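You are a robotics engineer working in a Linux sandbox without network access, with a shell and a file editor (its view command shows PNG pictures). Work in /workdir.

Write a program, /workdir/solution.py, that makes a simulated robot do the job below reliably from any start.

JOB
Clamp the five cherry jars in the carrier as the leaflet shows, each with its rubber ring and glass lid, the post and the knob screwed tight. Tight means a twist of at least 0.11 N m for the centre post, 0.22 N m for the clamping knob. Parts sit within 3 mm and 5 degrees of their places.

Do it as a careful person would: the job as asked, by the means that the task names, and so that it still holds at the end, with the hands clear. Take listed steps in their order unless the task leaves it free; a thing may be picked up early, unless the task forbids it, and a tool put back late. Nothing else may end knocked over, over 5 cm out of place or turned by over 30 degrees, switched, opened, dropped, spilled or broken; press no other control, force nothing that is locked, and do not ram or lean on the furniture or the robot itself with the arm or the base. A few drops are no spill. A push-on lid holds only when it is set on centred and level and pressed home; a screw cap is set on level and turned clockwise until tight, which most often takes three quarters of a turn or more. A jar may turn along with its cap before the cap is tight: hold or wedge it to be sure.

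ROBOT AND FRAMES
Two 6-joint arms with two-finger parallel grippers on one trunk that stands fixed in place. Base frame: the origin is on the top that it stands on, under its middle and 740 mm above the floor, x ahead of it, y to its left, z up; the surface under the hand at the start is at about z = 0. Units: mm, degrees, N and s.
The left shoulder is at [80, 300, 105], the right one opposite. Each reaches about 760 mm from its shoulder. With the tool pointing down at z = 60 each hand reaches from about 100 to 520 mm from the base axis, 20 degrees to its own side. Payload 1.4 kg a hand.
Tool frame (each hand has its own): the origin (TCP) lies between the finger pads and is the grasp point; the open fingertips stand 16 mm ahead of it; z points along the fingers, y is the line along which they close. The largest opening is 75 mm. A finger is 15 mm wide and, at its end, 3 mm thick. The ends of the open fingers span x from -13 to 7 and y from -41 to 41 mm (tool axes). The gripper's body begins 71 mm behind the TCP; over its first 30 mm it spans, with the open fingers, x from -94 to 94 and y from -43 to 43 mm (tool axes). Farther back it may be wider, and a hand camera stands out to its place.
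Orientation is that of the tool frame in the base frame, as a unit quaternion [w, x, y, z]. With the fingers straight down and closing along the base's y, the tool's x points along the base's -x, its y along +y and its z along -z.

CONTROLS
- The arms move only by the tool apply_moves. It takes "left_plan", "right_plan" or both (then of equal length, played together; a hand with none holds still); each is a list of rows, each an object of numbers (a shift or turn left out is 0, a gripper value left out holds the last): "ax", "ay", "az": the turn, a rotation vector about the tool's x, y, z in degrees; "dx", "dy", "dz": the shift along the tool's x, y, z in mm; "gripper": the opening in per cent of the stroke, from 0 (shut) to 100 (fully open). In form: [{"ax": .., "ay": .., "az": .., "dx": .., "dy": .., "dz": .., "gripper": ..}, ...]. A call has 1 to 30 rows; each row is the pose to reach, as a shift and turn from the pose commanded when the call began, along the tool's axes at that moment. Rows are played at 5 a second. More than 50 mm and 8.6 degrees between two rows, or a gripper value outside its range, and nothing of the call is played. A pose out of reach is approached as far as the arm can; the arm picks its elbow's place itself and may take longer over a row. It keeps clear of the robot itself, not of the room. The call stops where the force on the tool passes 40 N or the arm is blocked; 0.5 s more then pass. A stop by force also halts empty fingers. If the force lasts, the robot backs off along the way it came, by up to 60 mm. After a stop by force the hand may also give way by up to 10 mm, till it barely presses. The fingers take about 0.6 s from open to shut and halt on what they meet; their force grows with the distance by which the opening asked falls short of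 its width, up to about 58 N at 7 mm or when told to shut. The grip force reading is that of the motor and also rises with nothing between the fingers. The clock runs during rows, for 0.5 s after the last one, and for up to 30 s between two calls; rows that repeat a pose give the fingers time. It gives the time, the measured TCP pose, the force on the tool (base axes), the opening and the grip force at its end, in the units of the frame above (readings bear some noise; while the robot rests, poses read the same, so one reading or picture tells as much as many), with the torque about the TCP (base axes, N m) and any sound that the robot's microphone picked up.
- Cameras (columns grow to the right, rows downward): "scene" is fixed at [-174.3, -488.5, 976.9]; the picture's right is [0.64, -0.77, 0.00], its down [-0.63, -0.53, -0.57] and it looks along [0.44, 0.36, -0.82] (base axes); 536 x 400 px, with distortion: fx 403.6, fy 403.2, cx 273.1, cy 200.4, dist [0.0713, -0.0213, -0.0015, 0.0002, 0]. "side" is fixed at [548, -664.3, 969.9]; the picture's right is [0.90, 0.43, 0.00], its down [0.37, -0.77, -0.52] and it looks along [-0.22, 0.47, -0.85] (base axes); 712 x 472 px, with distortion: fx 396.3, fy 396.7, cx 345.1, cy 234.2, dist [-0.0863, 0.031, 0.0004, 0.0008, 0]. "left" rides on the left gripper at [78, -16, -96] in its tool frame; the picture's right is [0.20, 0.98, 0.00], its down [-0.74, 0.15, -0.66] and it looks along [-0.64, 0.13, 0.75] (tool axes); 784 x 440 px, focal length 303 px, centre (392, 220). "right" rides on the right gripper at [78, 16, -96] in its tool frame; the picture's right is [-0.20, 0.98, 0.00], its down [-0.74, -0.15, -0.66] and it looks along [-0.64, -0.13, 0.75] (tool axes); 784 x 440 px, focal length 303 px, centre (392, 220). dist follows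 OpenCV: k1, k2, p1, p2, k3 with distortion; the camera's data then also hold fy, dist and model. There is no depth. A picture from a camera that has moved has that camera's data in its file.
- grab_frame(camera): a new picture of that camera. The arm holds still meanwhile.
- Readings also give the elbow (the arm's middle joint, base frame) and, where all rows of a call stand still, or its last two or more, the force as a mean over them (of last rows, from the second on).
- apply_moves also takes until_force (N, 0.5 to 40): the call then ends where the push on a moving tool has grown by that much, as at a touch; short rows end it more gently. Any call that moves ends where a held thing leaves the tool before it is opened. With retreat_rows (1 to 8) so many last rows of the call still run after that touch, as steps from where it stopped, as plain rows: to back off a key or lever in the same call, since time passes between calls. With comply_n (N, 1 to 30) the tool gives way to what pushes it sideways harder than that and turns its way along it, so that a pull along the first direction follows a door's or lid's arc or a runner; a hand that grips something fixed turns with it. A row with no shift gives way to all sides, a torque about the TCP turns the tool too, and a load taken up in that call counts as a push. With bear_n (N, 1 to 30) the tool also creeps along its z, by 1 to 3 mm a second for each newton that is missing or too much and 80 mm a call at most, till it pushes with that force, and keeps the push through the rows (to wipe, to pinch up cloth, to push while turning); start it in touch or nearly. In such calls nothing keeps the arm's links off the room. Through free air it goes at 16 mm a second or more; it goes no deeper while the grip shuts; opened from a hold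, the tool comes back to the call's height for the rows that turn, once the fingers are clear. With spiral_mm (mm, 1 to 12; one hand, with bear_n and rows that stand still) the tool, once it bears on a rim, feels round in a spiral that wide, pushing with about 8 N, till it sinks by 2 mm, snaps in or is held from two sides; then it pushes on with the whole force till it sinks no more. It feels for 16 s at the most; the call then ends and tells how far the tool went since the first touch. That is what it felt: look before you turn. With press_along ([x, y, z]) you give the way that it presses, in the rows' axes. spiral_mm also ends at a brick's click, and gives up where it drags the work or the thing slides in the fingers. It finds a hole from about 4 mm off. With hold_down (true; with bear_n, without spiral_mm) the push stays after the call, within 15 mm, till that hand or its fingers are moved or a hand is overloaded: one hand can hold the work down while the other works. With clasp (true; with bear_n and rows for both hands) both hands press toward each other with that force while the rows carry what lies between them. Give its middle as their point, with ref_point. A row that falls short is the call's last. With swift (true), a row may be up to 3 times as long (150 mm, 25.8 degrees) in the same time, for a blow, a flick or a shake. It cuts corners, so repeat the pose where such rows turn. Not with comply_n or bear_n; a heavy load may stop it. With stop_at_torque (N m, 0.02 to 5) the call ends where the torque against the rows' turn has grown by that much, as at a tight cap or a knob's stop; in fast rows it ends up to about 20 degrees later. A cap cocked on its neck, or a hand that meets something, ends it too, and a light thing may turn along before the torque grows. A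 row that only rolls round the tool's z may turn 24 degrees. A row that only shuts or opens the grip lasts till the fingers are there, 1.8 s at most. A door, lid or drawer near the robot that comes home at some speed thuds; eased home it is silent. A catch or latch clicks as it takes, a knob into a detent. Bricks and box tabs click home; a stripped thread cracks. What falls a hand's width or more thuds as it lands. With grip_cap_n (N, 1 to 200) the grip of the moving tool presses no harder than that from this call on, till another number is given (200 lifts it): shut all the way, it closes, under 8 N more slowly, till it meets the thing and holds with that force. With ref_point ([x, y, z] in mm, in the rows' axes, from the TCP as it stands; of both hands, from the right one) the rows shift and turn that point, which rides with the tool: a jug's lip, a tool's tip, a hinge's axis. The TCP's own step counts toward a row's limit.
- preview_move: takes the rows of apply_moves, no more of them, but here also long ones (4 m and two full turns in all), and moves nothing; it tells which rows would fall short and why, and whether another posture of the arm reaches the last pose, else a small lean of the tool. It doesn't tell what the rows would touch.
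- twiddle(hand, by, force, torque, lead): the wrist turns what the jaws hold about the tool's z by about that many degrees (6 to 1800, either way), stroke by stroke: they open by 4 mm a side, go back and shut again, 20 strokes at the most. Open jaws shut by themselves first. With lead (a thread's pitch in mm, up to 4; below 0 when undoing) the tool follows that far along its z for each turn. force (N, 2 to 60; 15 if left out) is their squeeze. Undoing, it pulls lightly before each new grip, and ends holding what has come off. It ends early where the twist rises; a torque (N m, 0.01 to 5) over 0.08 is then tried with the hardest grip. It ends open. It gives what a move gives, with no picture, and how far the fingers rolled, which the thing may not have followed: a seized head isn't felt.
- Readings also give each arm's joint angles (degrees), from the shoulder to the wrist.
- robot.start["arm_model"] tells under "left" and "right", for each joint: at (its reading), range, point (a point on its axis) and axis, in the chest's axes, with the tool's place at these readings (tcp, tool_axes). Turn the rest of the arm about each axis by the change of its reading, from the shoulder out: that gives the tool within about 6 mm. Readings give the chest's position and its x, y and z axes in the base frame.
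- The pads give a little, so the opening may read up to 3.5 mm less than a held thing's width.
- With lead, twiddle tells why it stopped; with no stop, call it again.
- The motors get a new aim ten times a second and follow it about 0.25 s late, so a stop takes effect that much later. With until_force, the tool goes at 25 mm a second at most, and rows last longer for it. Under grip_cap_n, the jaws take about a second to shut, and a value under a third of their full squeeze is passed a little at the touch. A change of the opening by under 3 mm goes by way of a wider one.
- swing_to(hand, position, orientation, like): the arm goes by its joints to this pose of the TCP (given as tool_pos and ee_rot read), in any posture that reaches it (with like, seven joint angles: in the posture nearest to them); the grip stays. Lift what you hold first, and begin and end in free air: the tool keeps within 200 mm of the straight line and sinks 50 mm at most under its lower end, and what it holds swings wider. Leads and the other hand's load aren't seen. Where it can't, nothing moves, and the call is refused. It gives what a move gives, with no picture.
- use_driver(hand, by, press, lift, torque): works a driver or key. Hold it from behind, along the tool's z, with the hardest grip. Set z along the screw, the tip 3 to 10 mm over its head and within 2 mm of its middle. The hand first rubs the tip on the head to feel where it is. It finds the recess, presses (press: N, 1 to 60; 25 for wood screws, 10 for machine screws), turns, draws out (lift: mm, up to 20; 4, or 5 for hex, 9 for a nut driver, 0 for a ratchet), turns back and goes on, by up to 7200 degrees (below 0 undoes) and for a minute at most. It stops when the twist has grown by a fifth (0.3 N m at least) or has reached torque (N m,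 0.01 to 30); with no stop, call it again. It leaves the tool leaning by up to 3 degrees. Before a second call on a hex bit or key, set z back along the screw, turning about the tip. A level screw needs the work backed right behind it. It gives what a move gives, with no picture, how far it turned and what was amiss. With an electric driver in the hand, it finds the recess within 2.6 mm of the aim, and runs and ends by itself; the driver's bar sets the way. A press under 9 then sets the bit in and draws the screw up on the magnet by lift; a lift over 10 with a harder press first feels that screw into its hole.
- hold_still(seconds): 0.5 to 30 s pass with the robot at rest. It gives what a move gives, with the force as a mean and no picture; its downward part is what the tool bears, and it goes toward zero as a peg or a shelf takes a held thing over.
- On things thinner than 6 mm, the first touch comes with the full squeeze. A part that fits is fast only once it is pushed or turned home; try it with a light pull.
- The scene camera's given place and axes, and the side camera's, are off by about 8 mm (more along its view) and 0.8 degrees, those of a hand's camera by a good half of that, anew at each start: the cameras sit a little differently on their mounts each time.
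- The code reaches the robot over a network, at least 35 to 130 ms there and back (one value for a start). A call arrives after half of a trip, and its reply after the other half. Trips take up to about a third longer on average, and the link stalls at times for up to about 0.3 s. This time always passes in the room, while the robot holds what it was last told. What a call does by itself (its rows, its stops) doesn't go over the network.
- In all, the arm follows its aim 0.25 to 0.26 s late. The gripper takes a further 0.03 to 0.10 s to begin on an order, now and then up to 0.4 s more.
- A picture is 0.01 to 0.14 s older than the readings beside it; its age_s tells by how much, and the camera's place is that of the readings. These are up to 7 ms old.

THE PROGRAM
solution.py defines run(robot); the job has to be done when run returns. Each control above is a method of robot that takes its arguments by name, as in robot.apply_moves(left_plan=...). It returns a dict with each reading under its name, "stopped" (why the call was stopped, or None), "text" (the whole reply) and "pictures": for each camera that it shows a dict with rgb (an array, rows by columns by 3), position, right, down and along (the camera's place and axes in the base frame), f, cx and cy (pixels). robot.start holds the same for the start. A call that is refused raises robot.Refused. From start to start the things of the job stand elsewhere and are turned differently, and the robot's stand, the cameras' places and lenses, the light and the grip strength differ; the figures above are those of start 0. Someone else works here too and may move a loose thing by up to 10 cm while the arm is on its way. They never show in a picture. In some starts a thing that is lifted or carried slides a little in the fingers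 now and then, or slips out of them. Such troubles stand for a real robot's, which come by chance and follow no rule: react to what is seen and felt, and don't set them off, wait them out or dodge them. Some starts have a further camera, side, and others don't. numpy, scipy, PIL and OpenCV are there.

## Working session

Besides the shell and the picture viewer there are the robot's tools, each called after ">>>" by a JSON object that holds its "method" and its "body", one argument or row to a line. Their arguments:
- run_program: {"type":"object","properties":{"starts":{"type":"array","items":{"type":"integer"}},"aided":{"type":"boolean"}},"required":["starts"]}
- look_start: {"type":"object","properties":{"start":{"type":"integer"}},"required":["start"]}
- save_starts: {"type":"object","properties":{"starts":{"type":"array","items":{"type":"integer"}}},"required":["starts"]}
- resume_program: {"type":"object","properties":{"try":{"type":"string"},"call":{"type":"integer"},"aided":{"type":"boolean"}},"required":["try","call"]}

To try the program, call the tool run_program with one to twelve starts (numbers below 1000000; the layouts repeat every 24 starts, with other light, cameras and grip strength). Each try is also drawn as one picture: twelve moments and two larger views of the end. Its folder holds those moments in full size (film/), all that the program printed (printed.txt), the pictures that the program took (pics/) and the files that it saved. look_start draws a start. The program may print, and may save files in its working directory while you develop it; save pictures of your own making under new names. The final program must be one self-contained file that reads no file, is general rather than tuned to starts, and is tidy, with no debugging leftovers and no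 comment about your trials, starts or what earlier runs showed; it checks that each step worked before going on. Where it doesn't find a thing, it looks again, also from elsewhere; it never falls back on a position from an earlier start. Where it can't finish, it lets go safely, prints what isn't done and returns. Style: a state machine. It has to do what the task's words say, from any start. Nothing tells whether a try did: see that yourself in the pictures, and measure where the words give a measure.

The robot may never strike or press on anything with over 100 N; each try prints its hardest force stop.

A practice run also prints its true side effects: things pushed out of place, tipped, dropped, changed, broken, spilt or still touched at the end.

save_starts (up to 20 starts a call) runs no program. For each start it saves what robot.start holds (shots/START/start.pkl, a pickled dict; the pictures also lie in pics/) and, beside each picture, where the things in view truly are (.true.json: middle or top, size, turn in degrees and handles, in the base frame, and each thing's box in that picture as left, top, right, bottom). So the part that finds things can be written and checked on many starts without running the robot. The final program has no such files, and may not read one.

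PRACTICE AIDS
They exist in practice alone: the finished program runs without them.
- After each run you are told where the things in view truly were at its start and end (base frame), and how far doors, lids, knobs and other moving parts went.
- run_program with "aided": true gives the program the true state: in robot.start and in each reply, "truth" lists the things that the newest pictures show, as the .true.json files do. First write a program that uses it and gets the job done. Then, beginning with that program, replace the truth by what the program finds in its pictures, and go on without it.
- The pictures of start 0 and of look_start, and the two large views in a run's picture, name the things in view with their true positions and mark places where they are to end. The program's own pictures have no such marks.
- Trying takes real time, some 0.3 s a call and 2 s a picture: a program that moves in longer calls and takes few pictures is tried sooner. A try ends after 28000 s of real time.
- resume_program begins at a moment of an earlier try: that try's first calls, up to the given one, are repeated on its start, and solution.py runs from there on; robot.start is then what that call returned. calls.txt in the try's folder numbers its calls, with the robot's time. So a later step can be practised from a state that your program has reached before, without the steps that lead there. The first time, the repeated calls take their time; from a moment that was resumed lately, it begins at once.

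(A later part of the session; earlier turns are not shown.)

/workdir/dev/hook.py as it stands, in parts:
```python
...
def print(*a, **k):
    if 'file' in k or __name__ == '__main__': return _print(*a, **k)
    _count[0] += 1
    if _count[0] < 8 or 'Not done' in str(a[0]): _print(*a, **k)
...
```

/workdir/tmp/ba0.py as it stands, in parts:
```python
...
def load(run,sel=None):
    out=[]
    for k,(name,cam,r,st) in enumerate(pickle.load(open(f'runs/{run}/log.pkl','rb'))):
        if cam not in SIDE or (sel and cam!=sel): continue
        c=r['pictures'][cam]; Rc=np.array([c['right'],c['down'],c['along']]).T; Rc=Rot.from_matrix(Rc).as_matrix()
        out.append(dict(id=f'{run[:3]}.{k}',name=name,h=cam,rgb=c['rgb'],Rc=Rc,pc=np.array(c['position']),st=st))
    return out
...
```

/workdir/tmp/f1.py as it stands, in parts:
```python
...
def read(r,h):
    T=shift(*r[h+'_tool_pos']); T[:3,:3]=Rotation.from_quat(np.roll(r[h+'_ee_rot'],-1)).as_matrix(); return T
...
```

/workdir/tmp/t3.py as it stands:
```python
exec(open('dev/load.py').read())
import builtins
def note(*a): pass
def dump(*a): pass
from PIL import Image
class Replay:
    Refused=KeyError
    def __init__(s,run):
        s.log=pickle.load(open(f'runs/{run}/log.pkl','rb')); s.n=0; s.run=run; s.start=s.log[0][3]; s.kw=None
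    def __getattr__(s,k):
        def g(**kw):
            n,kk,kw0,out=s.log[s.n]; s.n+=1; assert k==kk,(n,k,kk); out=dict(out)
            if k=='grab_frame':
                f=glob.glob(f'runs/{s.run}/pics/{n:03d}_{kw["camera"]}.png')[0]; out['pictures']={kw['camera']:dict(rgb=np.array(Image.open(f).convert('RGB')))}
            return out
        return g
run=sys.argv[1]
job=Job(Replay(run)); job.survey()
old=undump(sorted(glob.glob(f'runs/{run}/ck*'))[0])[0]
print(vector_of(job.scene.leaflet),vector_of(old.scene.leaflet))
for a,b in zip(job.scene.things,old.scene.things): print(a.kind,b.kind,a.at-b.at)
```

```bash
cd /workdir && head -20 runs/027_start107/calls.txt; ls runs/027_start107/pics | sed -n 9,80p | tr '\n' ' '; timeout 100 python - <<'E'
import pickle
l=pickle.load(open('runs/027_start107/log.pkl','rb'))
print([(n,k,kw.get('camera')) for n,k,kw,o in l[:46]])
E
```

```text
1 2.2 s apply_moves
2 4.4 s apply_moves
3 6.6 s apply_moves
4 8.8 s apply_moves
5 11.6 s apply_moves
6 11.7 s grab_frame
7 16.0 s apply_moves
8 16.1 s grab_frame
9 18.1 s apply_moves
10 18.2 s grab_frame
11 20.8 s apply_moves
12 20.9 s grab_frame
13 23.5 s apply_moves
14 23.6 s grab_frame
15 25.4 s apply_moves
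16 25.5 s grab_frame
17 27.7 s apply_moves
18 27.8 s grab_frame
19 34.5 s apply_moves
20 35.3 s apply_moves
008_left.json 008_left.png 010_left.json 010_left.png 013_left.json 013_left.png 015_left.json 015_left.png 018_left.json 018_left.png 020_left.json 020_left.png 022_left.json 022_left.png 026_left.json 026_left.png 028_left.json 028_left.png 032_right.json 032_right.png 035_right.json 035_right.png 037_right.json 037_right.png 039_right.json 039_right.png 042_right.json 042_right.png 044_right.json 044_right.png 046_right.json 046_right.png 050_right.json 050_right.png 052_right.json 052_right.png 057_right.json 057_right.png 059_right.json 059_right.png 062_right.json 062_right.png 064_right.json 064_right.png 066_right.json 066_right.png 070_right.json 070_right.png 074_right.json 074_right.png 077_right.json 077_right.png 079_right.json 079_right.png 082_right.json 082_right.png 086_right.json 086_right.png 091_left.json 091_left.png 094_left.json 094_left.png 100_left.json 100_left.png 107_left.json 107_left.png 115_left.json 115_left.png 122_left.json 122_left.png 129_left.json 129_left.png [(1, 'apply_moves', None), (2, 'apply_moves', None), (3, 'apply_moves', None), (4, 'apply_moves', None), (5, 'apply_moves', None), (6, 'grab_frame', 'left'), (7, 'apply_moves', None), (8, 'grab_frame', 'left'), (9, 'apply_moves', None), (10, 'grab_frame', 'left'), (11, 'apply_moves', None), (12, 'grab_frame', 'left'), (13, 'apply_moves', None), (14, 'grab_frame', 'left'), (15, 'apply_moves', None), (16, 'grab_frame', 'left'), (17, 'apply_moves', None), (18, 'grab_frame', 'left'), (19, 'apply_moves', None), (20, 'apply_moves', None), (21, 'grab_frame', 'left'), (22, 'apply_moves', None), (23, 'grab_frame', 'left'), (24, 'apply_moves', None), (25, 'apply_moves', None), (26,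 'grab_frame', 'right'), (27, 'apply_moves', None), (28, 'grab_frame', 'right'), (29, 'apply_moves', None), (30, 'grab_frame', 'right'), (31, 'apply_moves', None), (32, 'grab_frame', 'right'), (33, 'apply_moves', None), (34, 'grab_frame', 'right'), (35, 'apply_moves', None), (36, 'grab_frame', 'right'), (37, 'apply_moves', None), (38, 'grab_frame', 'right'), (39, 'apply_moves', None), (40, 'apply_moves', None), (41, 'grab_frame', 'right'), (42, 'apply_moves', None), (43, 'grab_frame', 'right'), (44, 'apply_moves', None), (45, 'apply_moves', None), (46, 'grab_frame', 'right')]
```

```bash
cd /workdir && cat src/j_job.py
```

```text
# ---------------------------------------------------------------- the job

# The leaflet's steps, with the height of each part on its holder.
STEPS = {"post": 6.3, "jar": 8., "ring": 65.5, "lid": 67.5, "star": 88.6, "washer": 112.4, "knob": 122.4}
# For the screwed parts: the twist to reach, and the height above their places under which the thread has begun.
TORQUES, THREADS = {"post": .18, "knob": .33}, {"post": 7.2, "knob": 9.2}
# Postures of the right arm whose pictures together cover its half of the table.
SURVEY = np.array([(25, -12, 78, 70, 0, 0), (22, 0, 95, 80, -45, 90), (0, 15, 75, 82, -45, 90),
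                   (-6, -16, 104, 83, 10, 85), (-30, 8, 85, 82, -45, 90), (-58, -3, 95, 83, -42, 90),
                   (-88, 12, 72, 82, -40, 105), (-45, -18, 104, 83, -10, -85), (-6, 15, 78, 81, 44, -105)], float)
# A missing thing is sought at these distances round its last place, then from over these spots.
AROUND = (0, 35, 35, 70, 70, 70, 120, 120, 120)
LOOKOUTS = [(x, y) for y in (0, 200, -200, 400, -400) for x in (220, 400)] + [(120, 140), (120, -140)]
# At most so many states without progress, tries to seat a part, and turns of a thread; yaw steps that start a thread.
PATIENCE, PECKS, TURNS, START_STEPS = 90, 6, 10, 3
# Newtons for each mm that a hand is kept from where it is sent.
GIVE = 2.


def places_for(scene, kind):
    """The places of a kind that are still empty."""
    carrier, raised = scene.one("carrier"), shift(z=STEPS[kind])
    if kind == "jar":
        places = [Place(carrier, raised @ turn(Z, angle) @ shift(POCKET_RADIUS)) for angle in FIVE]
    else:
        places = [Place(holder, raised) for holder in (scene.all("jar") if kind in ("ring", "lid") else [carrier])]
    return [place for place in places
            if not any(thing.placed and norm(thing.at - place.pose[:3, 3]) < 20 for thing in scene.all(kind))]


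def offset_of(thing, place):
    """How far a thing is from its place: sideways, above, in tilt and in the turn that counts."""
    local = inv(place.pose) @ thing.pose
    period = 360 / len(turns_of(thing.kind))
    turned = abs(wrap(yaw_of(local), period)) if period > YAW_STEP else 0
    return np.array([norm(local[:2, 3]), local[2, 3], tilt_of(local), turned])


def sits(thing, place):
    """Whether a part is down in its place, which then centres it, or for a screwed part on its thread."""
    limits = [4.5, 3 + THREADS.get(thing.kind, 0), 5, 180 if thing.kind == "ring" else 4.5]
    borne_out = (thing.fallen or thing.parent is place.holder) and thing.credit > .5
    return borne_out and (np.abs(offset_of(thing, place)) < limits).all()


class State(Enum):
    SURVEY = "survey"
    CHOOSE = "choose"
    SEARCH = "search"
    APPROACH = "approach"
    GRASP = "grasp"
    CARRY = "carry"
    TUMBLE = "tumble"
    SEAT = "seat"
    HOOK = "hook"
    RELEASE = "release"
    CHECK = "check"
    STRADDLE = "straddle"
    TIGHTEN = "tighten"
    TWIST = "twist"
    RECOVER = "recover"
    FINISH = "finish"


class Job:
    """The state machine: each state's method does its step and returns the next state."""

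    def __init__(self, robot):
        self.scene = Scene()
        self.body = Body(robot, self.scene)
        self.arm = self.thing = self.grasp_pose = self.place = self.stroke = None
        self.turn, self.patience, self.mishaps, self.searches = 0., PATIENCE, 0, 0
        self.tight, self.twisted, self.shots = set(), [], []

    def run(self, state=State.SURVEY):
        while state:
            self.patience -= 1
            try:
                state = self.step(state)
            except (Trouble, ValueError) as trouble:
                print(f"Trouble in the step '{state.value}': {trouble}")
                state = None if state is State.FINISH else State.RECOVER if self.patience > -30 else State.FINISH
        for kind in STEPS:
            if not self.scene.one("carrier") or places_for(self.scene, kind) or kind in TORQUES.keys() - self.tight:
                print(f"Not done: {kind}")

    def step(self, state):
        return getattr(self, state.value)()

    # ------------------------------------------------------------ shared moves

    def use(self, arm):
        """Make an arm the working one; the other is parked."""
        if self.arm not in (arm, None):
            self.body.travel(self.arm, PARKED[self.arm.hand])
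        self.arm = arm

    def look(self, *wanted):
        """Take a picture with the working arm, and learn from it."""
        arm, scene, rgb = self.arm, self.scene, self.body.shoot(self.arm)
        picture = scene.picture_of(arm, rgb)
        scene.follow(arm, picture, wanted)
        scene.refind(arm, picture)
        return Shot(arm, arm.gap, arm.camera, rgb)

    def holds(self):
        """Whether the gap between the fingers is that of the part."""
        width = GRIPS[self.thing.kind].width
        return max(width - 5.5, 1.5) < self.arm.gap < width + 3

    def watch(self):
        """Look at the held part and at the carrier."""
        self.look(self.thing, self.scene.one("carrier"))
        if not self.holds():
            raise Trouble(f"the {self.thing.kind} is not in the hand")

    def lose(self):
        """Note that the part has left the hand and lies somewhere below."""
        self.arm.held, self.thing.credit, self.searches = None, 0, 0
        self.thing.put(upright([*self.thing.at[:2], 0]), unplaced(self.thing.kind), fallen=True)

    def taking(self, height=0.):
        """Tool pose for the planned grasp, or so far before it."""
        tool = resting(self.thing.pose) @ self.grasp_pose
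        return tool @ shift(z=-height) if self.thing.fallen else shift(z=height) @ tool

    def placing(self, height=0.):
        """Tool pose that has the held thing in its place, or so far above it."""
        return shift(z=height) @ landing(self.thing.kind, self.place, turn(Z, self.turn) @ inv(self.thing.local))

    def highest(self, pose_at, low, high):
        """The posture at the greatest height that leaves the arm some room."""
        qs = self.arm.joints_for(pose_at(np.linspace(high, low, 6)))
        room = np.minimum(joint_room(qs), Room(self.scene, self.arm).clearance(qs) / 2)
        return qs[np.argmax(room > min(3, room.max() - .01))]

    def lower(self, aim, heights):
        """Go down by stages to these heights over aim, till something is in the way; tell how far short it ended."""
        arm, bore = self.arm, self.arm.bears
        for stage, height in enumerate(heights):
            self.body.glide(arm, shift(z=height - heights[stage - 1]) @ arm.pose if stage else shift(z=height) @ aim, 4)
            short = arm.pose[2, 3] - aim[2, 3] - height
            if short + (arm.bears - bore) / GIVE > 3.5:
                break
        return max(short, 0)

    @property
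    def mouth(self):
        return GRIPS[self.thing.kind].mouth * (self.place.holder is not None)

    # ------------------------------------------------------------ states

    def survey(self):
        scene, body, shots = self.scene, self.body, []
        for hand, arm in scene.arms.items():
            body.sweep(arm, np.array([arm.q[0], -5, 72, 70, 0, 0]))
            body.sweep(arm, PARKED[hand])
        for hand, arm in scene.arms.items():
            for q in SURVEY:
                body.sweep(arm, MIRRORED[hand] * q)
                shots.append((arm, arm.q, body.shoot(arm)))
            body.sweep(arm, PARKED[hand])
        frontal = shots[::len(SURVEY)]
        scene.survey([shot for i, shot in enumerate(shots) if i % len(SURVEY)] + frontal)
        body.take(body.reply)
        return State.CHOOSE

    def choose(self):
        """Find the first step that is not done, and a way to do it."""
        scene = self.scene
        if self.patience < 0:
            return State.FINISH
        if scene.one("stand") and not scene.one("post"):
            scene.add("post", shift(z=7), [.7, .7, .5, 1, 1, 17], scene.one("stand")).credit = 1
        self.thing = scene.one("carrier")
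        if self.thing is None or scene.missed("carrier"):
            return State.SEARCH
        for kind in STEPS:
            for thing, place in product(scene.all(kind), places_for(scene, kind)):
                if sits(thing, place):
                    if thing.fallen:
                        thing.put(inv(place.holder.pose) @ thing.pose, [1, 1, 1, 1, 1, 3], place.holder)
                    thing.placed, self.patience, self.searches = True, PATIENCE, 0
            places = places_for(scene, kind)
            if places:
                break
            if kind in TORQUES and kind not in self.tight:
                self.thing = scene.one(kind)
                return State.STRADDLE
            if kind == "ring" and not any(lid.placed for lid in scene.all("lid")):
                for ring in scene.all(kind):
                    if ring.placed and abs(yaw_of(ring.local)) > 3.5 and self.twisted.count(ring) < 3:
                        self.twisted.append(ring)
                        self.thing = ring.parent
                        return State.STRADDLE
        else:
            return State.FINISH
        return self.choose_part(kind, places)

    def choose_part(self, kind, places):
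        """A part that has gone missing, has fallen or sits badly comes before the others."""
        scene, missed = self.scene, self.scene.missed(kind)
        things = [thing for thing in scene.all(kind) if not thing.placed and thing not in missed]
        if not things or missed and self.searches < 8:
            self.thing = next(iter(missed), None)
            return State.SEARCH
        for thing in things:
            if any(thing.parent is place.holder for place in places):
                things, places = [thing], [min(places, key=lambda place: offset_of(thing, place)[0])]
                break
        fallen = [thing for thing in things if thing.fallen]
        plan = fallen and plan_for(scene, fallen, places) or plan_for(scene, things, places)
        if plan is None:
            self.thing = things[0]
            self.thing.fallen = True
            return State.SEARCH
        self.use(plan.arm)
        self.shots = []
        self.thing, self.grasp_pose, self.place = plan.thing, plan.grasp, plan.place
        return State.APPROACH

    def search(self):
        """Look from one more place: round where the thing was last, then all over the table.

        A thing that turns up elsewhere is sought there once more, from close by.
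        """
        scene, thing, spots = self.scene, self.thing, LOOKOUTS
        if thing:
            spots = [thing.at[:2] + polar(radius, 137 * i) for i, radius in enumerate(AROUND)] + spots
        arm, posture = lookout(scene, spots[self.searches % len(spots)], 137 * self.searches)
        self.searches += 1
        self.use(arm)
        self.body.travel(arm, posture, gap=OPEN)
        self.shots = self.shots[-4:] + [self.look(thing)]
        missing = thing and thing.kind in STEPS and thing.credit < .5
        if missing and self.searches > 1 and len(self.shots) > 2 and locate(scene, thing, self.shots):
            if norm(thing.at[:2] - spots[0]) > 20:
                thing.fallen, thing.credit, self.searches = True, 0, 0
            else:
                self.look(thing)
        return State.CHOOSE

    def approach(self):
        thing, planned = self.thing, self.thing.pose
        over, gap = GRIPS[thing.kind].over, (release_gap if thing.fallen else approach_gap)(thing.kind)
        for short in (90, 0):
            self.body.travel(self.arm, self.highest(self.taking, over, over + 15), short, gap)
            self.look(thing)
            change = difference(thing.pose, planned)
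            if thing.credit < .5 or norm(change[:3]) > 12 or abs(change[5]) > 12:
                return State.CHOOSE
        return State.GRASP

    def grasp(self):
        body, arm, thing, grip = self.body, self.arm, self.thing, GRIPS[self.thing.kind]
        planned, bore = thing.at, arm.bears
        for height in (grip.over / 2.5, 0):
            body.glide(arm, self.taking(height), 8)
            if norm(difference(arm.pose, self.taking(height))[:3]) + (arm.bears - bore) / GIVE > 11:
                arm.bar()
                raise Trouble(f"the hand does not get to the {thing.kind}")
            self.look(thing)
            if thing.credit < .5 or norm(thing.at - planned) > 8:
                raise Trouble(f"the {thing.kind} is not where it was")
        body.settle(arm, self.taking(), 1.3)
        body.grip(arm, 0, grip.force)
        if not self.holds():
            raise Trouble(f"the fingers missed the {thing.kind}")
        local = inv(arm.pose) @ thing.pose
        local[1, 3] += .8 * (inv(self.grasp_pose)[1, 3] - local[1, 3])
        sigma = [2.5, .8, .8, 2, 1.5, 6] if thing.kind == "ring" else [1, .4, .8, .7, 1.5, 5 * bool(PERIOD[thing.kind])]
        sigma, lift = (np.maximum(sigma, [2, 0, 2, 3, 4, 3]), 70) if thing.fallen else (sigma, grip.lift)
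        thing.put(local, sigma, arm)
        arm.held, self.mishaps = thing, 0
        body.rise(arm, lift)
        self.watch()
        return State.CARRY if self.place else State.TUMBLE

    def tumble(self):
        """Let the part go over a bare spot, turned as well as the grip allows, to be found and taken anew."""
        body, arm, thing = self.body, self.arm, self.thing
        tool = dropping(self.scene, arm, thing)
        if tool is None:
            raise Trouble(f"there is nowhere to lay the {thing.kind}")
        body.travel(arm, arm.joints_for(shift(z=25) @ tool))
        self.watch()
        body.glide(arm, tool, 5)
        body.grip(arm, release_gap(thing.kind))
        thing.tumbles += 1
        self.lose()
        body.glide(arm, tool @ shift(z=-25), 8)
        return State.RECOVER

    def carry(self):
        body, arm, thing, place = self.body, self.arm, self.thing, self.place
        hover, planned, turns = self.mouth + HOVER, place.pose, turns_of(thing.kind)
        table = place_merits(self.scene, arm, thing, place, turn(Z, turns) @ inv(thing.local))
        if thing.kind == "knob":
            table = np.minimum(table, np.roll(table, START_STEPS))
        if not table.any():
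            raise Trouble(f"the {thing.kind} cannot be put down as it is held")
        self.turn = turns[table.argmax()]
        for short in (90, 0):
            body.travel(arm, self.highest(self.placing, hover, hover + 20), short)
            self.watch()
            if norm(place.pose[:3, 3] - planned[:3, 3]) > 12:
                return State.CARRY
        body.glide(arm, self.placing(hover), 6)
        self.watch()
        return State.HOOK if thing.kind == "ring" and self.mouth else State.SEAT

    def hook(self):
        """Lower a ring with its far side round the neck, and draw it back against the glass."""
        body, arm = self.body, self.arm
        outward = (fingertip(self.placing()) - self.place.pose[:3, 3]) / WALL * [1, 1, 0]
        body.glide(arm, shift(*-1.2 * outward) @ self.placing(4), 4)
        self.watch()
        body.glide(arm, shift(*-1.2 * outward) @ self.placing(.3), 3)
        body.glide(arm, shift(*1.3 * outward) @ self.placing(), 2)
        return State.RELEASE

    def seat(self):
        """Lower the part; where it lands on a rim or jams, lift it, aim anew and try again."""
        body, arm, thing, place, mouth = self.body, self.arm, self.thing, self.place, self.mouth
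        screwed = mouth and thing.kind in THREADS
        heights = [mouth - 4] if screwed else np.linspace(-1.5, mouth - 3.5, 1 + int((mouth + 2) / 4.5))[::-1]
        for peck in range(PECKS):
            aside = shift(*polar(.7 * (peck > 1), 137 * peck))
            body.glide(arm, aside @ self.placing(mouth + 2), 4)
            body.settle(arm, aside @ self.placing(mouth + 2), .9, 1)
            short = self.lower(aside @ self.placing(), heights)
            self.watch()
            sideways, above, tilt, _ = offset_of(thing, place)
            if screwed:
                down = above + np.clip(sideways - 1, 0, 1) < THREADS[thing.kind] + .1 * peck and sideways < 4
            else:
                down = above < min(mouth / 2 or 8, 6) and (sideways < 3 or not mouth)
            down = down and tilt < 4 and not thing.strayed
            if down and screwed and thing.kind == "knob":
                if self.catches():
                    return State.RELEASE
            elif down:
                if short > 2 and not screwed:
                    body.glide(arm, shift(z=short - 1) @ arm.pose)
                return State.RELEASE
            else:
                body.glide(arm, shift(z=short + max(mouth + 4 - above, 3)) @ arm.pose, 5)
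                self.watch()
        raise Trouble(f"the {thing.kind} does not go on")

    def catches(self):
        """Turn the held part a little onto its thread, and try it with a light pull."""
        body, arm, thing = self.body, self.arm, self.thing
        level = thing.at[2]
        body.glide(arm, upright(thing.at, -START_STEPS * YAW_STEP) @ shift(*-thing.at) @ arm.pose)
        for pull in (max(arm.bears / GIVE, 0) + 5, 3, 3):
            body.glide(arm, shift(z=pull) @ arm.pose, 4)
            self.watch()
            if thing.at[2] > level + 2:
                return False
            if arm.bears < -7:
                break
        body.glide(arm, shift(z=arm.bears / GIVE + 1) @ arm.pose, 4)
        return True

    def release(self):
        body, arm, thing, place = self.body, self.arm, self.thing, self.place
        body.grip(arm, release_gap(thing.kind))
        local, yaw_sigma = inv(place.pose) @ thing.pose, 3 * bool(PERIOD[thing.kind])
        if place.holder is None:
            at, sigma = [*local[:2, 3], 0], flat(2, yaw_sigma)
        elif thing.kind in THREADS:
            at, sigma = [0, 0, local[2, 3]], [.1, .1, 1, .2, .2, yaw_sigma]
        else:
            at, sigma = [0, 0, 0], [.6, .6, .4, .2, .2, yaw_sigma]
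            place.holder.loosen(flat(.8 * (place.holder.kind == "jar")))
        thing.put(place.local @ upright(at, yaw_of(local) * bool(PERIOD[thing.kind])), sigma, place.holder)
        arm.held = None
        body.rise(arm, GRIPS[thing.kind].over)
        return State.CHECK

    def check(self):
        """See where the part has come to rest."""
        self.look(self.thing)
        if not self.thing.seen:
            self.body.rise(self.arm, 35)
            self.look(self.thing)
        return State.CHOOSE

    def turning(self, yaw, height=0.):
        """Tool pose at a yaw about the part that is turned, or so far above it."""
        return shift(z=height) @ upright(self.thing.at) @ turn(Z, yaw) @ self.stroke.grasp

    def first_yaw(self):
        """Where the next stroke begins: as far back as may be, on the post's flats, or midway for a jar."""
        first = self.stroke.first
        if self.thing.kind == "jar":
            return (first + self.stroke.last) / 2
        return first - (first - yaw_of(self.thing.pose) - 30) % 60 * (self.thing.kind == "post")

    def straddle(self):
        body, thing = self.body, self.thing
        self.stroke = stroke_for(self.scene, thing)
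        if self.stroke.merit <= 0:
            raise Trouble(f"no hand can turn the {thing.kind}")
        self.use(self.stroke.arm)
        over, yaw = GRIPS[thing.kind].over, self.first_yaw()
        posture = self.highest(lambda height: self.turning(yaw, height), .6 * over, over + 10)
        body.travel(self.arm, posture, gap=approach_gap(thing.kind))
        self.look(thing)
        body.glide(self.arm, self.turning(yaw, 5), 8)
        self.look(thing)
        return State.TIGHTEN if thing.kind in TORQUES else State.TWIST

    def swing(self, start, end, press, step):
        """Rows that take the hand round the part."""
        return paced(self.arm.hand, self.arm.joints_for(self.turning(np.linspace(start, end, 25), -press)), step)

    def tighten(self):
        """Stroke by stroke, till the twist rises again at once in a fresh grip."""
        body, arm, thing, kind = self.body, self.arm, self.thing, self.thing.kind
        risen, yaw, total = False, self.first_yaw(), 0
        while total < 360 * TURNS:
            body.glide(arm, self.turning(yaw))
            body.settle(arm, self.turning(yaw), 2, 1)
            body.grip(arm, 0, 40)
            if abs(arm.gap - GRIPS[kind].width) > 4:
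                thing.placed, thing.credit = False, 0
                raise Trouble(f"the fingers missed the {kind}")
            before = yaw_of(arm.pose @ inv(self.stroke.grasp))
            rows = self.swing(yaw, self.stroke.last, 1.5, 12 if risen else 40)
            stopped = body.attempt(arm, rows, stop_at_torque=TORQUES[kind])
            after = yaw_of(arm.pose @ inv(self.stroke.grasp))
            turned = (before - after + 30) % 360 - 30
            total += max(turned, 45)
            thing.local = thing.local @ turn(Z, wrap(after - 30 - yaw_of(thing.pose), 60))
            thing.loosen([0, 0, .4, 0, 0, 5 * bool(PERIOD[kind])])
            thing.parent.loosen(flat(1, .7))
            body.grip(arm, release_gap(kind))
            self.look(thing, thing.parent)
            again, risen = risen and turned < 25, "torque" in (stopped or "")
            if risen and again and thing.local[2, 3] < STEPS[kind] + 4:
                self.tight.add(kind)
                self.patience = PATIENCE
                body.rise(arm, GRIPS[kind].over)
                return State.CHOOSE
            reached, yaw = yaw - turned, self.first_yaw()
            body.play(arm, self.swing(reached, yaw, 0, 40))
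        self.patience -= 30
        raise Trouble(f"the {kind} does not get tight")

    def twist(self):
        """Turn a jar in its pocket till its ring's tab points outward."""
        body, arm, ring, yaw = self.body, self.arm, self.twisted[-1], self.first_yaw()
        body.glide(arm, self.turning(yaw))
        body.settle(arm, self.turning(yaw), 1.3)
        body.grip(arm, 0, 20)
        before = yaw_of(arm.pose @ inv(self.stroke.grasp))
        body.play(arm, self.swing(yaw, np.clip(yaw - yaw_of(ring.local), self.stroke.last, self.stroke.first), 0, 15))
        ring.local = turn(Z, yaw_of(arm.pose @ inv(self.stroke.grasp)) - before) @ ring.local
        ring.loosen(flat(.3, 2))
        body.grip(arm, release_gap("jar"))
        body.rise(arm, GRIPS["jar"].over)
        self.look(ring)
        return State.CHOOSE

    def recover(self):
        """Get clear; go on with the part if it is still in the hand, else let go and see how things stand."""
        body, arm, thing = self.body, self.arm, self.thing
        if arm is None:
            return State.FINISH
        self.mishaps += 1
        if arm.held and self.holds():
            body.rise(arm, 12 + (self.mouth if self.place and offset_of(thing, self.place)[0] < 20 else 0))
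            self.look(thing)
            if self.mishaps > 1 or self.patience < 0:
                self.place = halfway_stop(self.scene, arm, thing)
            return State.CARRY if self.place else State.TUMBLE
        body.grip(arm, arm.gap + 10)
        if arm.held:
            self.lose()
        body.rise(arm, 45)
        self.shots = [self.look()]
        return State.CHOOSE

    def finish(self):
        """Set down what is still held, and leave the hands clear."""
        body, arm = self.body, self.arm
        if arm and arm.held:
            way = arm.joints_for(shift(z=np.linspace(0, -arm.held.at[2] - 5, 20)) @ arm.pose)
            body.attempt(arm, paced(arm.hand, np.vstack([arm.q, way[joint_room(way) > 0]]), 5), until_force=10)
            body.grip(arm, arm.gap + 10)
            arm.held.put(arm.held.pose, flat(5))
            arm.held = None
            body.rise(arm, 60)
        self.use(None)


def run(robot):
    Job(robot).run()
```

```bash
cd /workdir && python - <<'E'
s=open('tmp/t3.py').read()
s=s.replace("""f=glob.glob(f'runs/{s.run}/pics/{n:03d}_{kw["camera"]}.png')[0];""","""f=s.files.pop(0); assert kw['camera'] in f;""")
s=s.replace("s.kw=None\n","s.kw=None; s.files=sorted([f for f in glob.glob(f'runs/{run}/pics/*.png') if '/000_' not in f],key=lambda f:int(f.split('/')[-1].split('_')[0]))\n",1)
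open('tmp/t3.py','w').write(s)
E
timeout 400 python tmp/t3.py 027_start107
```

```text
[504. 108.   0.   0.   0.   0.] [504. 108.   0.   0.   0.   0.]
carrier carrier [0. 0. 0.]
lid lid [0. 0. 0.]
lid lid [0. 0. 0.]
lid lid [0. 0. 0.]
jar jar [0. 0. 0.]
jar jar [0. 0. 0.]
knob knob [0. 0. 0.]
ring ring [0. 0. 0.]
ring ring [0. 0. 0.]
ring ring [0. 0. 0.]
ring ring [0. 0. 0.]
ring ring [0. 0. 0.]
jar jar [0. 0. 0.]
jar jar [0. 0. 0.]
jar jar [0. 0. 0.]
lid lid [0. 0. 0.]
lid lid [0. 0. 0.]
washer washer [0. 0. 0.]
stand stand [0. 0. 0.]
star star [0. 0. 0.]
```

```bash
cd /workdir && cat src/a_kin.py src/b_solids.py src/c_parts.py
```

```text
"""Clamp five cherry jars in their carrier: post, jars, rings, lids, star, washer, knob.

The hand cameras find the parts by fitting the outlines of simple solids. One Kalman filter holds the parts' poses
together with the arms' own errors, so that each picture corrects both. Grasps and ways are chosen for clearance.
Job, at the end of the file, is the state machine that takes the leaflet's steps in their order.

Units are mm and degrees; poses are 4x4 matrices in the base frame unless said otherwise.
"""
from enum import Enum
from itertools import product
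from operator import itemgetter
from typing import NamedTuple

import cv2
import numpy as np
from scipy.sparse.csgraph import dijkstra
from scipy.spatial.transform import Rotation

# ---------------------------------------------------------------- poses

UP = np.array([0., 0., 1.])
X, Y, Z = 0, 1, 2


def turn(axis, angle):
    """Pose (or stack of poses) that turns about a coordinate axis."""
    a = np.radians(angle)
    i, j = (axis + 1) % 3, (axis + 2) % 3
    T = np.tile(np.eye(4), np.shape(a) + (1, 1))
    T[..., i, i] = T[..., j, j] = np.cos(a)
    T[..., j, i] = np.sin(a)
    T[..., i, j] = -np.sin(a)
    return T


def shift(x=0., y=0., z=0.):
    """Pose (or stack of poses) that shifts."""
    p = np.stack(np.broadcast_arrays(x, y, z), -1)
    T = np.tile(np.eye(4), p.shape[:-1] + (1, 1))
    T[..., :3, 3] = p
    return T


def pose_of(v):
    """Pose from a shift and a rotation vector."""
    T = shift(*v[:3])
    T[:3, :3] = cv2.Rodrigues(np.radians(np.asarray(v[3:], float)))[0]
    return T


def vector_of(T):
    """Shift and rotation vector of a pose."""
    return np.concatenate([T[..., :3, 3], Rotation.from_matrix(T[..., :3, :3]).as_rotvec(degrees=True)], -1)


def inv(T):
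    return np.linalg.inv(T)


def apply(T, points):
    return points @ np.swapaxes(T[..., :3, :3], -1, -2) + T[..., None, :3, 3]


def nudged(T, v):
    """Pose T shifted and turned about its own origin by v, in the outer axes."""
    out = pose_of(np.r_[0, 0, 0, v[3:]]) @ T
    out[:3, 3] = T[:3, 3] + v[:3]
    return out


def difference(A, B):
    """The v for which nudged(B, v) is A."""
    v = vector_of(A @ inv(B))
    v[..., :3] = A[..., :3, 3] - B[..., :3, 3]
    return v


def adjoint(T):
    """Matrix that takes a small step in T's axes into the outer axes."""
    A = np.kron(np.eye(2), T[:3, :3])
    A[:3, 3:] = np.radians(np.cross(T[:3, 3], T[:3, :3].T).T)
    return A


def norm(v):
    return np.linalg.norm(v, axis=-1)


def wrap(angle, period=360.):
    return (angle + period / 2) % period - period / 2


def polar(radius, angle):
    return radius * np.array([np.cos(np.radians(angle)), np.sin(np.radians(angle))])


def bearing(v):
    return np.degrees(np.arctan2(v[..., 1], v[..., 0]))


def yaw_of(T):
    return bearing(T[..., :3, 0])


def tilt_of(T):
    return np.degrees(np.arccos(np.clip(T[..., 2, 2], -1, 1)))


def upright(p, yaw=0.):
    return shift(*p) @ turn(Z, yaw)


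# ---------------------------------------------------------------- arm kinematics

SIDE = {"left": 1, "right": -1}
OTHER = {"left": "right", "right": "left"}
DOWN = turn(Y, 180)
WRIST_TO_TCP = np.array([44., 0., 166.3])
UPPER_ARM, FOREARM, WRIST_LINK = 264., np.array([245., 60.]), 74.
Q_LOW = np.array([-140., -85., 8., -88., -88., -118.])
Q_HIGH = np.array([140., 115., 172., 88., 88., 118.])
CAMERA = pose_of([78.2, 16.2, -96.5, -29.501, -36.25, 96.817])


def base_of(hand):
    return np.array([60., 300. * SIDE[hand], 105.])


def links(hand, q):
    """Frames of the six joints and of the tool."""
    q = np.asarray(q, float)
    frames = [shift(*base_of(hand)) @ turn(Z, q[..., 0])]
    frames.append(frames[-1] @ shift(20) @ turn(Y, q[..., 1]))
    frames.append(frames[-1] @ shift(z=UPPER_ARM) @ turn(Y, q[..., 2] - 90))
    frames.append(frames[-1] @ shift(FOREARM[0], 0, FOREARM[1]) @ turn(Y, q[..., 3] - 90))
    frames.append(frames[-1] @ shift(z=-WRIST_LINK) @ turn(X, -q[..., 4]))
    frames.append(frames[-1] @ turn(Z, -q[..., 5]))
    frames.append(frames[-1] @ DOWN @ shift(*WRIST_TO_TCP))
    return frames


def forward(hand, q):
    return links(hand, q)[-1]


def inverse(hand, T):
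    """Joint angles for a tool pose (or a stack of them); NaN where it is too far."""
    w = T[..., :3, 3] - T[..., :3, :3] @ WRIST_TO_TCP - base_of(hand)
    q1 = bearing(w)
    M = turn(Z, -q1) @ T @ DOWN
    q5 = np.arcsin(np.clip(M[..., 1, 2], -1, 1))
    q6 = -np.arctan2(M[..., 1, 0], M[..., 1, 1])
    pitch = np.arctan2(M[..., 0, 2], M[..., 2, 2])
    out = np.hypot(w[..., 0], w[..., 1]) - 20 + WRIST_LINK * np.sin(pitch)
    up = w[..., 2] + WRIST_LINK * np.cos(pitch)
    fore = norm(FOREARM)
    c = (out ** 2 + up ** 2 - UPPER_ARM ** 2 - fore ** 2) / (2 * UPPER_ARM * fore)
    elbow = np.arccos(np.where(np.abs(c) < 1, c, np.nan))
    q2 = np.arctan2(out, up) - np.arctan2(fore * np.sin(elbow), UPPER_ARM + fore * np.cos(elbow))
    q3 = elbow + np.arctan2(FOREARM[1], FOREARM[0])
    return np.degrees(np.stack([np.radians(q1), q2, q3, pitch + np.pi - q2 - q3, q5, q6], -1))


def joint_room(q):
    """Degrees to the nearest joint limit; a nearly stretched elbow counts as one."""
    room = np.minimum((q - Q_LOW).min(-1), (Q_HIGH - q).min(-1))
    return np.nan_to_num(np.minimum(room, q[..., 2] - 30), nan=-99.)


# ---------------------------------------------------------------- solids

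class Tube:
    """Upright cylinder, with or without a bore."""

    def __init__(self, radius, bottom, top, bore=0., at=(0., 0.), step=2.5):
        self.radius, self.bottom, self.top, self.bore, self.step = radius, bottom, top, bore, step
        self.at = np.array([at[0], at[1], 0.])

    def hit(self, eye, rays):
        """Multiple of each ray at which it meets the solid; inf for a miss."""
        eye = eye - self.at
        down = np.where(np.abs(rays[:, 2]) < 1e-9, 1e-9, rays[:, 2])
        low, high = (self.bottom - eye[2]) / down, (self.top - eye[2]) / down
        flat = (rays[:, :2] ** 2).sum(1) + 1e-12
        mid = -(rays[:, :2] @ eye[:2]) / flat
        offset = mid ** 2 - eye[:2] @ eye[:2] / flat
        half = np.sqrt(np.maximum(offset + self.radius ** 2 / flat, 0))
        enter = np.maximum(np.minimum(low, high), mid - half)
        leave = np.minimum(np.maximum(low, high), mid + half)
        half = np.sqrt(np.maximum(offset + self.bore ** 2 / flat, 0))
        enter = np.where(np.abs(enter - mid) < half, mid + half, enter)
        return np.where((enter < leave) & (enter > 0), enter, np.inf)

    def edges(self, eye):
        """Points and tangents of the rims and of the sides as seen from eye."""
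        points, tangents = [], []
        for radius in (self.radius, self.bore):
            count = max(int(2 * np.pi * radius / self.step), 20) if radius else 0
            x, y = polar(1, np.linspace(1, 361, count, endpoint=False))
            for z in (self.bottom, self.top):
                points.append(np.c_[radius * x, radius * y, np.full(count, z)])
                tangents.append(np.c_[-y, x, 0 * x])
        eye = eye - self.at
        half = np.degrees(np.arccos(min(self.radius / (norm(eye[:2]) + 1e-9), 1)))
        for angle in (bearing(eye) - half, bearing(eye) + half):
            foot = polar(self.radius, angle)
            side = segment([*foot, self.bottom], [*foot, self.top], self.step)
            points.append(side[0])
            tangents.append(side[1])
        return np.vstack(points) + self.at, np.vstack(tangents)


class Glass(Tube):
    """A cylinder that has edges but hides nothing."""

    def hit(self, eye, rays):
        return np.full(len(rays), np.inf)


class Plain(Tube):
    """A cylinder that is black or behind glass, so that only its silhouette shows."""


class Prism:
    """Upright prism on a convex, anticlockwise polygon."""

    def __init__(self, corners, bottom, top, step=2.5):
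        corners = np.array(corners, float)
        sides = np.roll(corners, -1, 0) - corners
        self.normals = np.vstack([np.c_[sides[:, 1], -sides[:, 0], 0 * sides[:, 0]] / norm(sides)[:, None], UP, -UP])
        self.offsets = np.r_[(self.normals[:-2, :2] * corners).sum(1), top, -bottom]
        lines = [segment([*a, z0], [*b, z1], step) for a, side in zip(corners, sides)
                 for b, z0, z1 in ((a + side, bottom, bottom), (a + side, top, top), (a, bottom, top))]
        self.lines = tuple(np.vstack(part) for part in zip(*lines))

    def hit(self, eye, rays):
        slope = rays @ self.normals.T
        slope = np.where(np.abs(slope) < 1e-9, 1e-9, slope)
        cut = (self.offsets - self.normals @ eye) / slope
        enter, leave = np.where(slope < 0, cut, -np.inf).max(1), np.where(slope > 0, cut, np.inf).min(1)
        return np.where((enter < leave) & (enter > 0), enter, np.inf)

    def edges(self, eye):
        return self.lines


def segment(a, b, step):
    """Evenly spaced points between a and b, and their tangents."""
    a, b = np.array(a, float), np.array(b, float)
    count = max(int(norm(b - a) / step), 1)
    return a + np.outer((np.arange(count) + .5) / count, b - a), np.tile((b - a) / norm(b - a), (count, 1))


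def bar(start, end, width, angle=0.):
    """Corners of a rectangle that runs outward in the direction angle."""
    along, across = polar(1, angle), polar(width / 2, angle + 90)
    return [start * along - across, end * along - across, end * along + across, start * along + across]


def first_hit(solids, eye, rays):
    return np.min([solid.hit(eye, rays) for solid in solids], 0)


# ---------------------------------------------------------------- the parts

FIVE = np.arange(5) * 72.
POCKET_RADIUS, RACK_HEIGHT = 66., 16.
POCKETS = polar(POCKET_RADIUS, FIVE).T

# Each kind's frame is at the middle of its underside.
SOLIDS = {
    "carrier": [Tube(103, 0, 8, step=5), Tube(3.7, 8, 14.2)] + [Tube(32.1, 8, 22, 29, at, 4) for at in POCKETS],
    "jar": [Plain(25.6, 4, 61.2), Plain(19.5, 61.2, 70), Glass(28, 0, 65), Glass(22.2, 65, 72.5)],
    "ring": [Tube(28.5, 0, 3, 23), Prism(bar(26.5, 37.5, 11.7), 0, 3, 1.5)],
    "lid": [Tube(28.4, .7, 13)],
    "star": [Tube(14.05, 4.3, 24, 4.5)] + [Prism(bar(10, POCKET_RADIUS, 13.8, angle), 4.3, 6.7, 5) for angle in FIVE]
            + [Tube(11.8, 1.5, 6.8, 0, at, 3) for at in POCKETS],
    "washer": [Tube(12, 0, 10, 4.1, step=1.5)],
    "knob": [Tube(18.2, 12.7, 24, step=2), Plain(10.7, 0, 12.7, step=2)],
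    "stand": [Tube(27.8, 0, 7), Tube(20, 7, 24, 11.7)],
    "post": [Prism(polar(10.5, np.arange(0, 360, 60)).T, 0, 79), Tube(3.65, 79, 123.7, step=2)],
}
# Upright columns (x, y, radius, top) that cover each kind.
COLUMNS = {
    "carrier": [(0, 0, 103, 8), (0, 0, 4, 14.5)] + [(*at, 32.5, 22) for at in POCKETS],
    "jar": [(0, 0, 28, 66), (0, 0, 22.5, 75)],
    "ring": [(0, 0, 28.5, 3), (32, 0, 7.5, 3)],
    "lid": [(0, 0, 28.5, 13)],
    "star": [(0, 0, 14, 24)] + [(*polar(r, angle), width, 7) for angle in FIVE
                                for r, width in ((24, 7), (36, 7), (48, 7), (66, 11.5))],
    "washer": [(0, 0, 12, 10)],
    "knob": [(0, 0, 18.5, 24)],
    "stand": [(0, 0, 28, 7), (0, 0, 20, 24)],
    "post": [(0, 0, 10.5, 79), (0, 0, 5, 124)],
}
RADIUS = {kind: max(np.hypot(x, y) + radius for x, y, radius, _ in columns) for kind, columns in COLUMNS.items()}
RADIUS["ring"] = 29.
HEIGHT = {kind: max(column[3] for column in columns) for kind, columns in COLUMNS.items()}
COUNT = {kind: 5 if kind in ("jar", "ring", "lid") else 1 for kind in SOLIDS}
# The turn after which a kind looks the same again; 0 for round ones.
PERIOD = dict.fromkeys(SOLIDS, 0) | {"carrier": 72, "ring": 360, "star": 72, "post": 60}
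# How much less sharp than usual a kind's outline is, and how much later than its nearness suggests it is measured.
VAGUE = {"jar": 2, "stand": 2, "lid": 1.5, "post": 1.5, "knob": 1.5, "star": 1.3}
TRICKY = {"post": 4, "jar": 2, "stand": 2, "knob": 1.5, "washer": 1.5}
```

```bash
cd /workdir && (timeout 280 python tmp/p2.py 0 2>&1 | tail -15) ; (timeout 280 python tmp/m1.py 2>&1 | tail -15)
```

```text
0 [304 -48] 36s pR0(10) jL0(9) jL0(9) jL16(6) jL0(6) jL52>(3) jR0(9) rL8(8) rL0>(5) rR0(9) rL0(9) rL8(8) rL8(8) lR0(9) lR8(9) lR10(7) lR10(7) lR38(3) sR8(9) wR8(9) kR8(8)
2 [256 -144] 27s pR10(8) jR8(9) jR10(8) jR16(6) jL0(6) jL10(6) rR24(6) rL16(7) rL24(6) rL24>(4) rR0(9) rL24(6) lR8(9) lR0(9) lR8(9) lR8(8) lR38(3) sR16(8) wR20(3) kR16(8)
4 [327 -0] 24s pR16(8) jL8(8) jL0(8) jR0(9) jL0(9) jL0(8) rL0(7) rL8(8) rL0(7) rL8(8) rL8(8) lR16(8) lL0(8) lR10(8) lR8(8) lR0(8) sR24(6) wR16(8) kR16(8)
6 [256 272] 25s pR45(4) jL20(5) jL0(9) jL0(9) jL10(8) jL45>(4) jL0(9) rL0(8) rL0(8) rL8(8) rL10(6) rL31>(4) rL0(9) lL0(8) lL0(9) lL0(8) lL16(7) lL16(7) sL24(7) wL16(8) kL8(8)
8 [327 151] 23s pR20(7) jL0(9) jL0(9) jL0(9) jL10(7) jL38>(4) jL0(9) rL0(9) rL0(9) rL8(8) rL8(8) rL10(6) lL0(9) lL8(9) lL8(8) lR0>(5) lL0(9) lR10(6) sR31(5) wL16(8) kL16(8)
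10 [328 -151] 31s pR10(7) jR0(9) jR0(9) jL8>(5) jR0(9) jL10(6) jL10(5) rR0(8) rL16(7) rR10(6) rL16>(5) rR0(9) rL16(7) lR0(9) lR0(9) lR0(9) lR0(9) lR8(7) sR8(9) wR8(9) kR8(9)
12 [210 -67] 23s pR16(8) jL0(9) jL8(9) jL0(6) jL16(8) jL8(7) rL8(8) rL0(6) rL8(8) rL8(8) rL10(5) lR0(9) lR0(9) lR8(9) lR0(9) lR0(8) sR8(9) wR8(9) kR8(9)
14 [275 -306] 24s pR52(3) jR0(9) jR0(9) jR10(8) jR16(7) jR52>(2) jR0(8) rR8(8) rR8(8) rR16(7) rR24(6) rL16>(4) rR0(9) lR8(8) lR0(8) lR8(9) lR8(9) lR10(6) sR24(7) wR8(8) kR16(8)
16 [327 50] 28s pR10(8) jL0(9) jL0(9) jL0(9) jL0(9) jL0(8) rL0(9) rL0(9) rL0(9) rL8(8) rL0(8) lL0(9) lL8(9) lR16(7) lR8(7) lR20(5) sR16(7) wR16(7) kL10(8)
18 [174 -129] 31s pR10(9) jR16(8) jR0(9) jL0(9) jL0(7) jL45>(3) jR0(9) rR16(7) rR16(6) rL0(9) rL16(7) rL8(8) lR0(9) lR0(9) lR0(9) lR0(9) lR0(8) sR8(9) wR8(9) kR8(9)
LOCATE star 4 True [367 -184 12] tilt 10 fallen
LOCATE True [367 -184 12]
6 CHOOSE   t=0 cpu=39
6 SEARCH star  t=0 cpu=39
8 CHOOSE   t=0 cpu=39
8 SEARCH star  t=0 cpu=39
LOCATE True [331 -150 0]
9 CHOOSE   t=0 cpu=39
9 SEARCH star  t=0 cpu=39
10 CHOOSE   t=0 cpu=39
10 SEARCH star  t=0 cpu=39
LOCATE True [331 -150 0]
11 CHOOSE   t=0 cpu=39
11 SEARCH star  t=0 cpu=41
13 CHOOSE   t=0 cpu=41
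```

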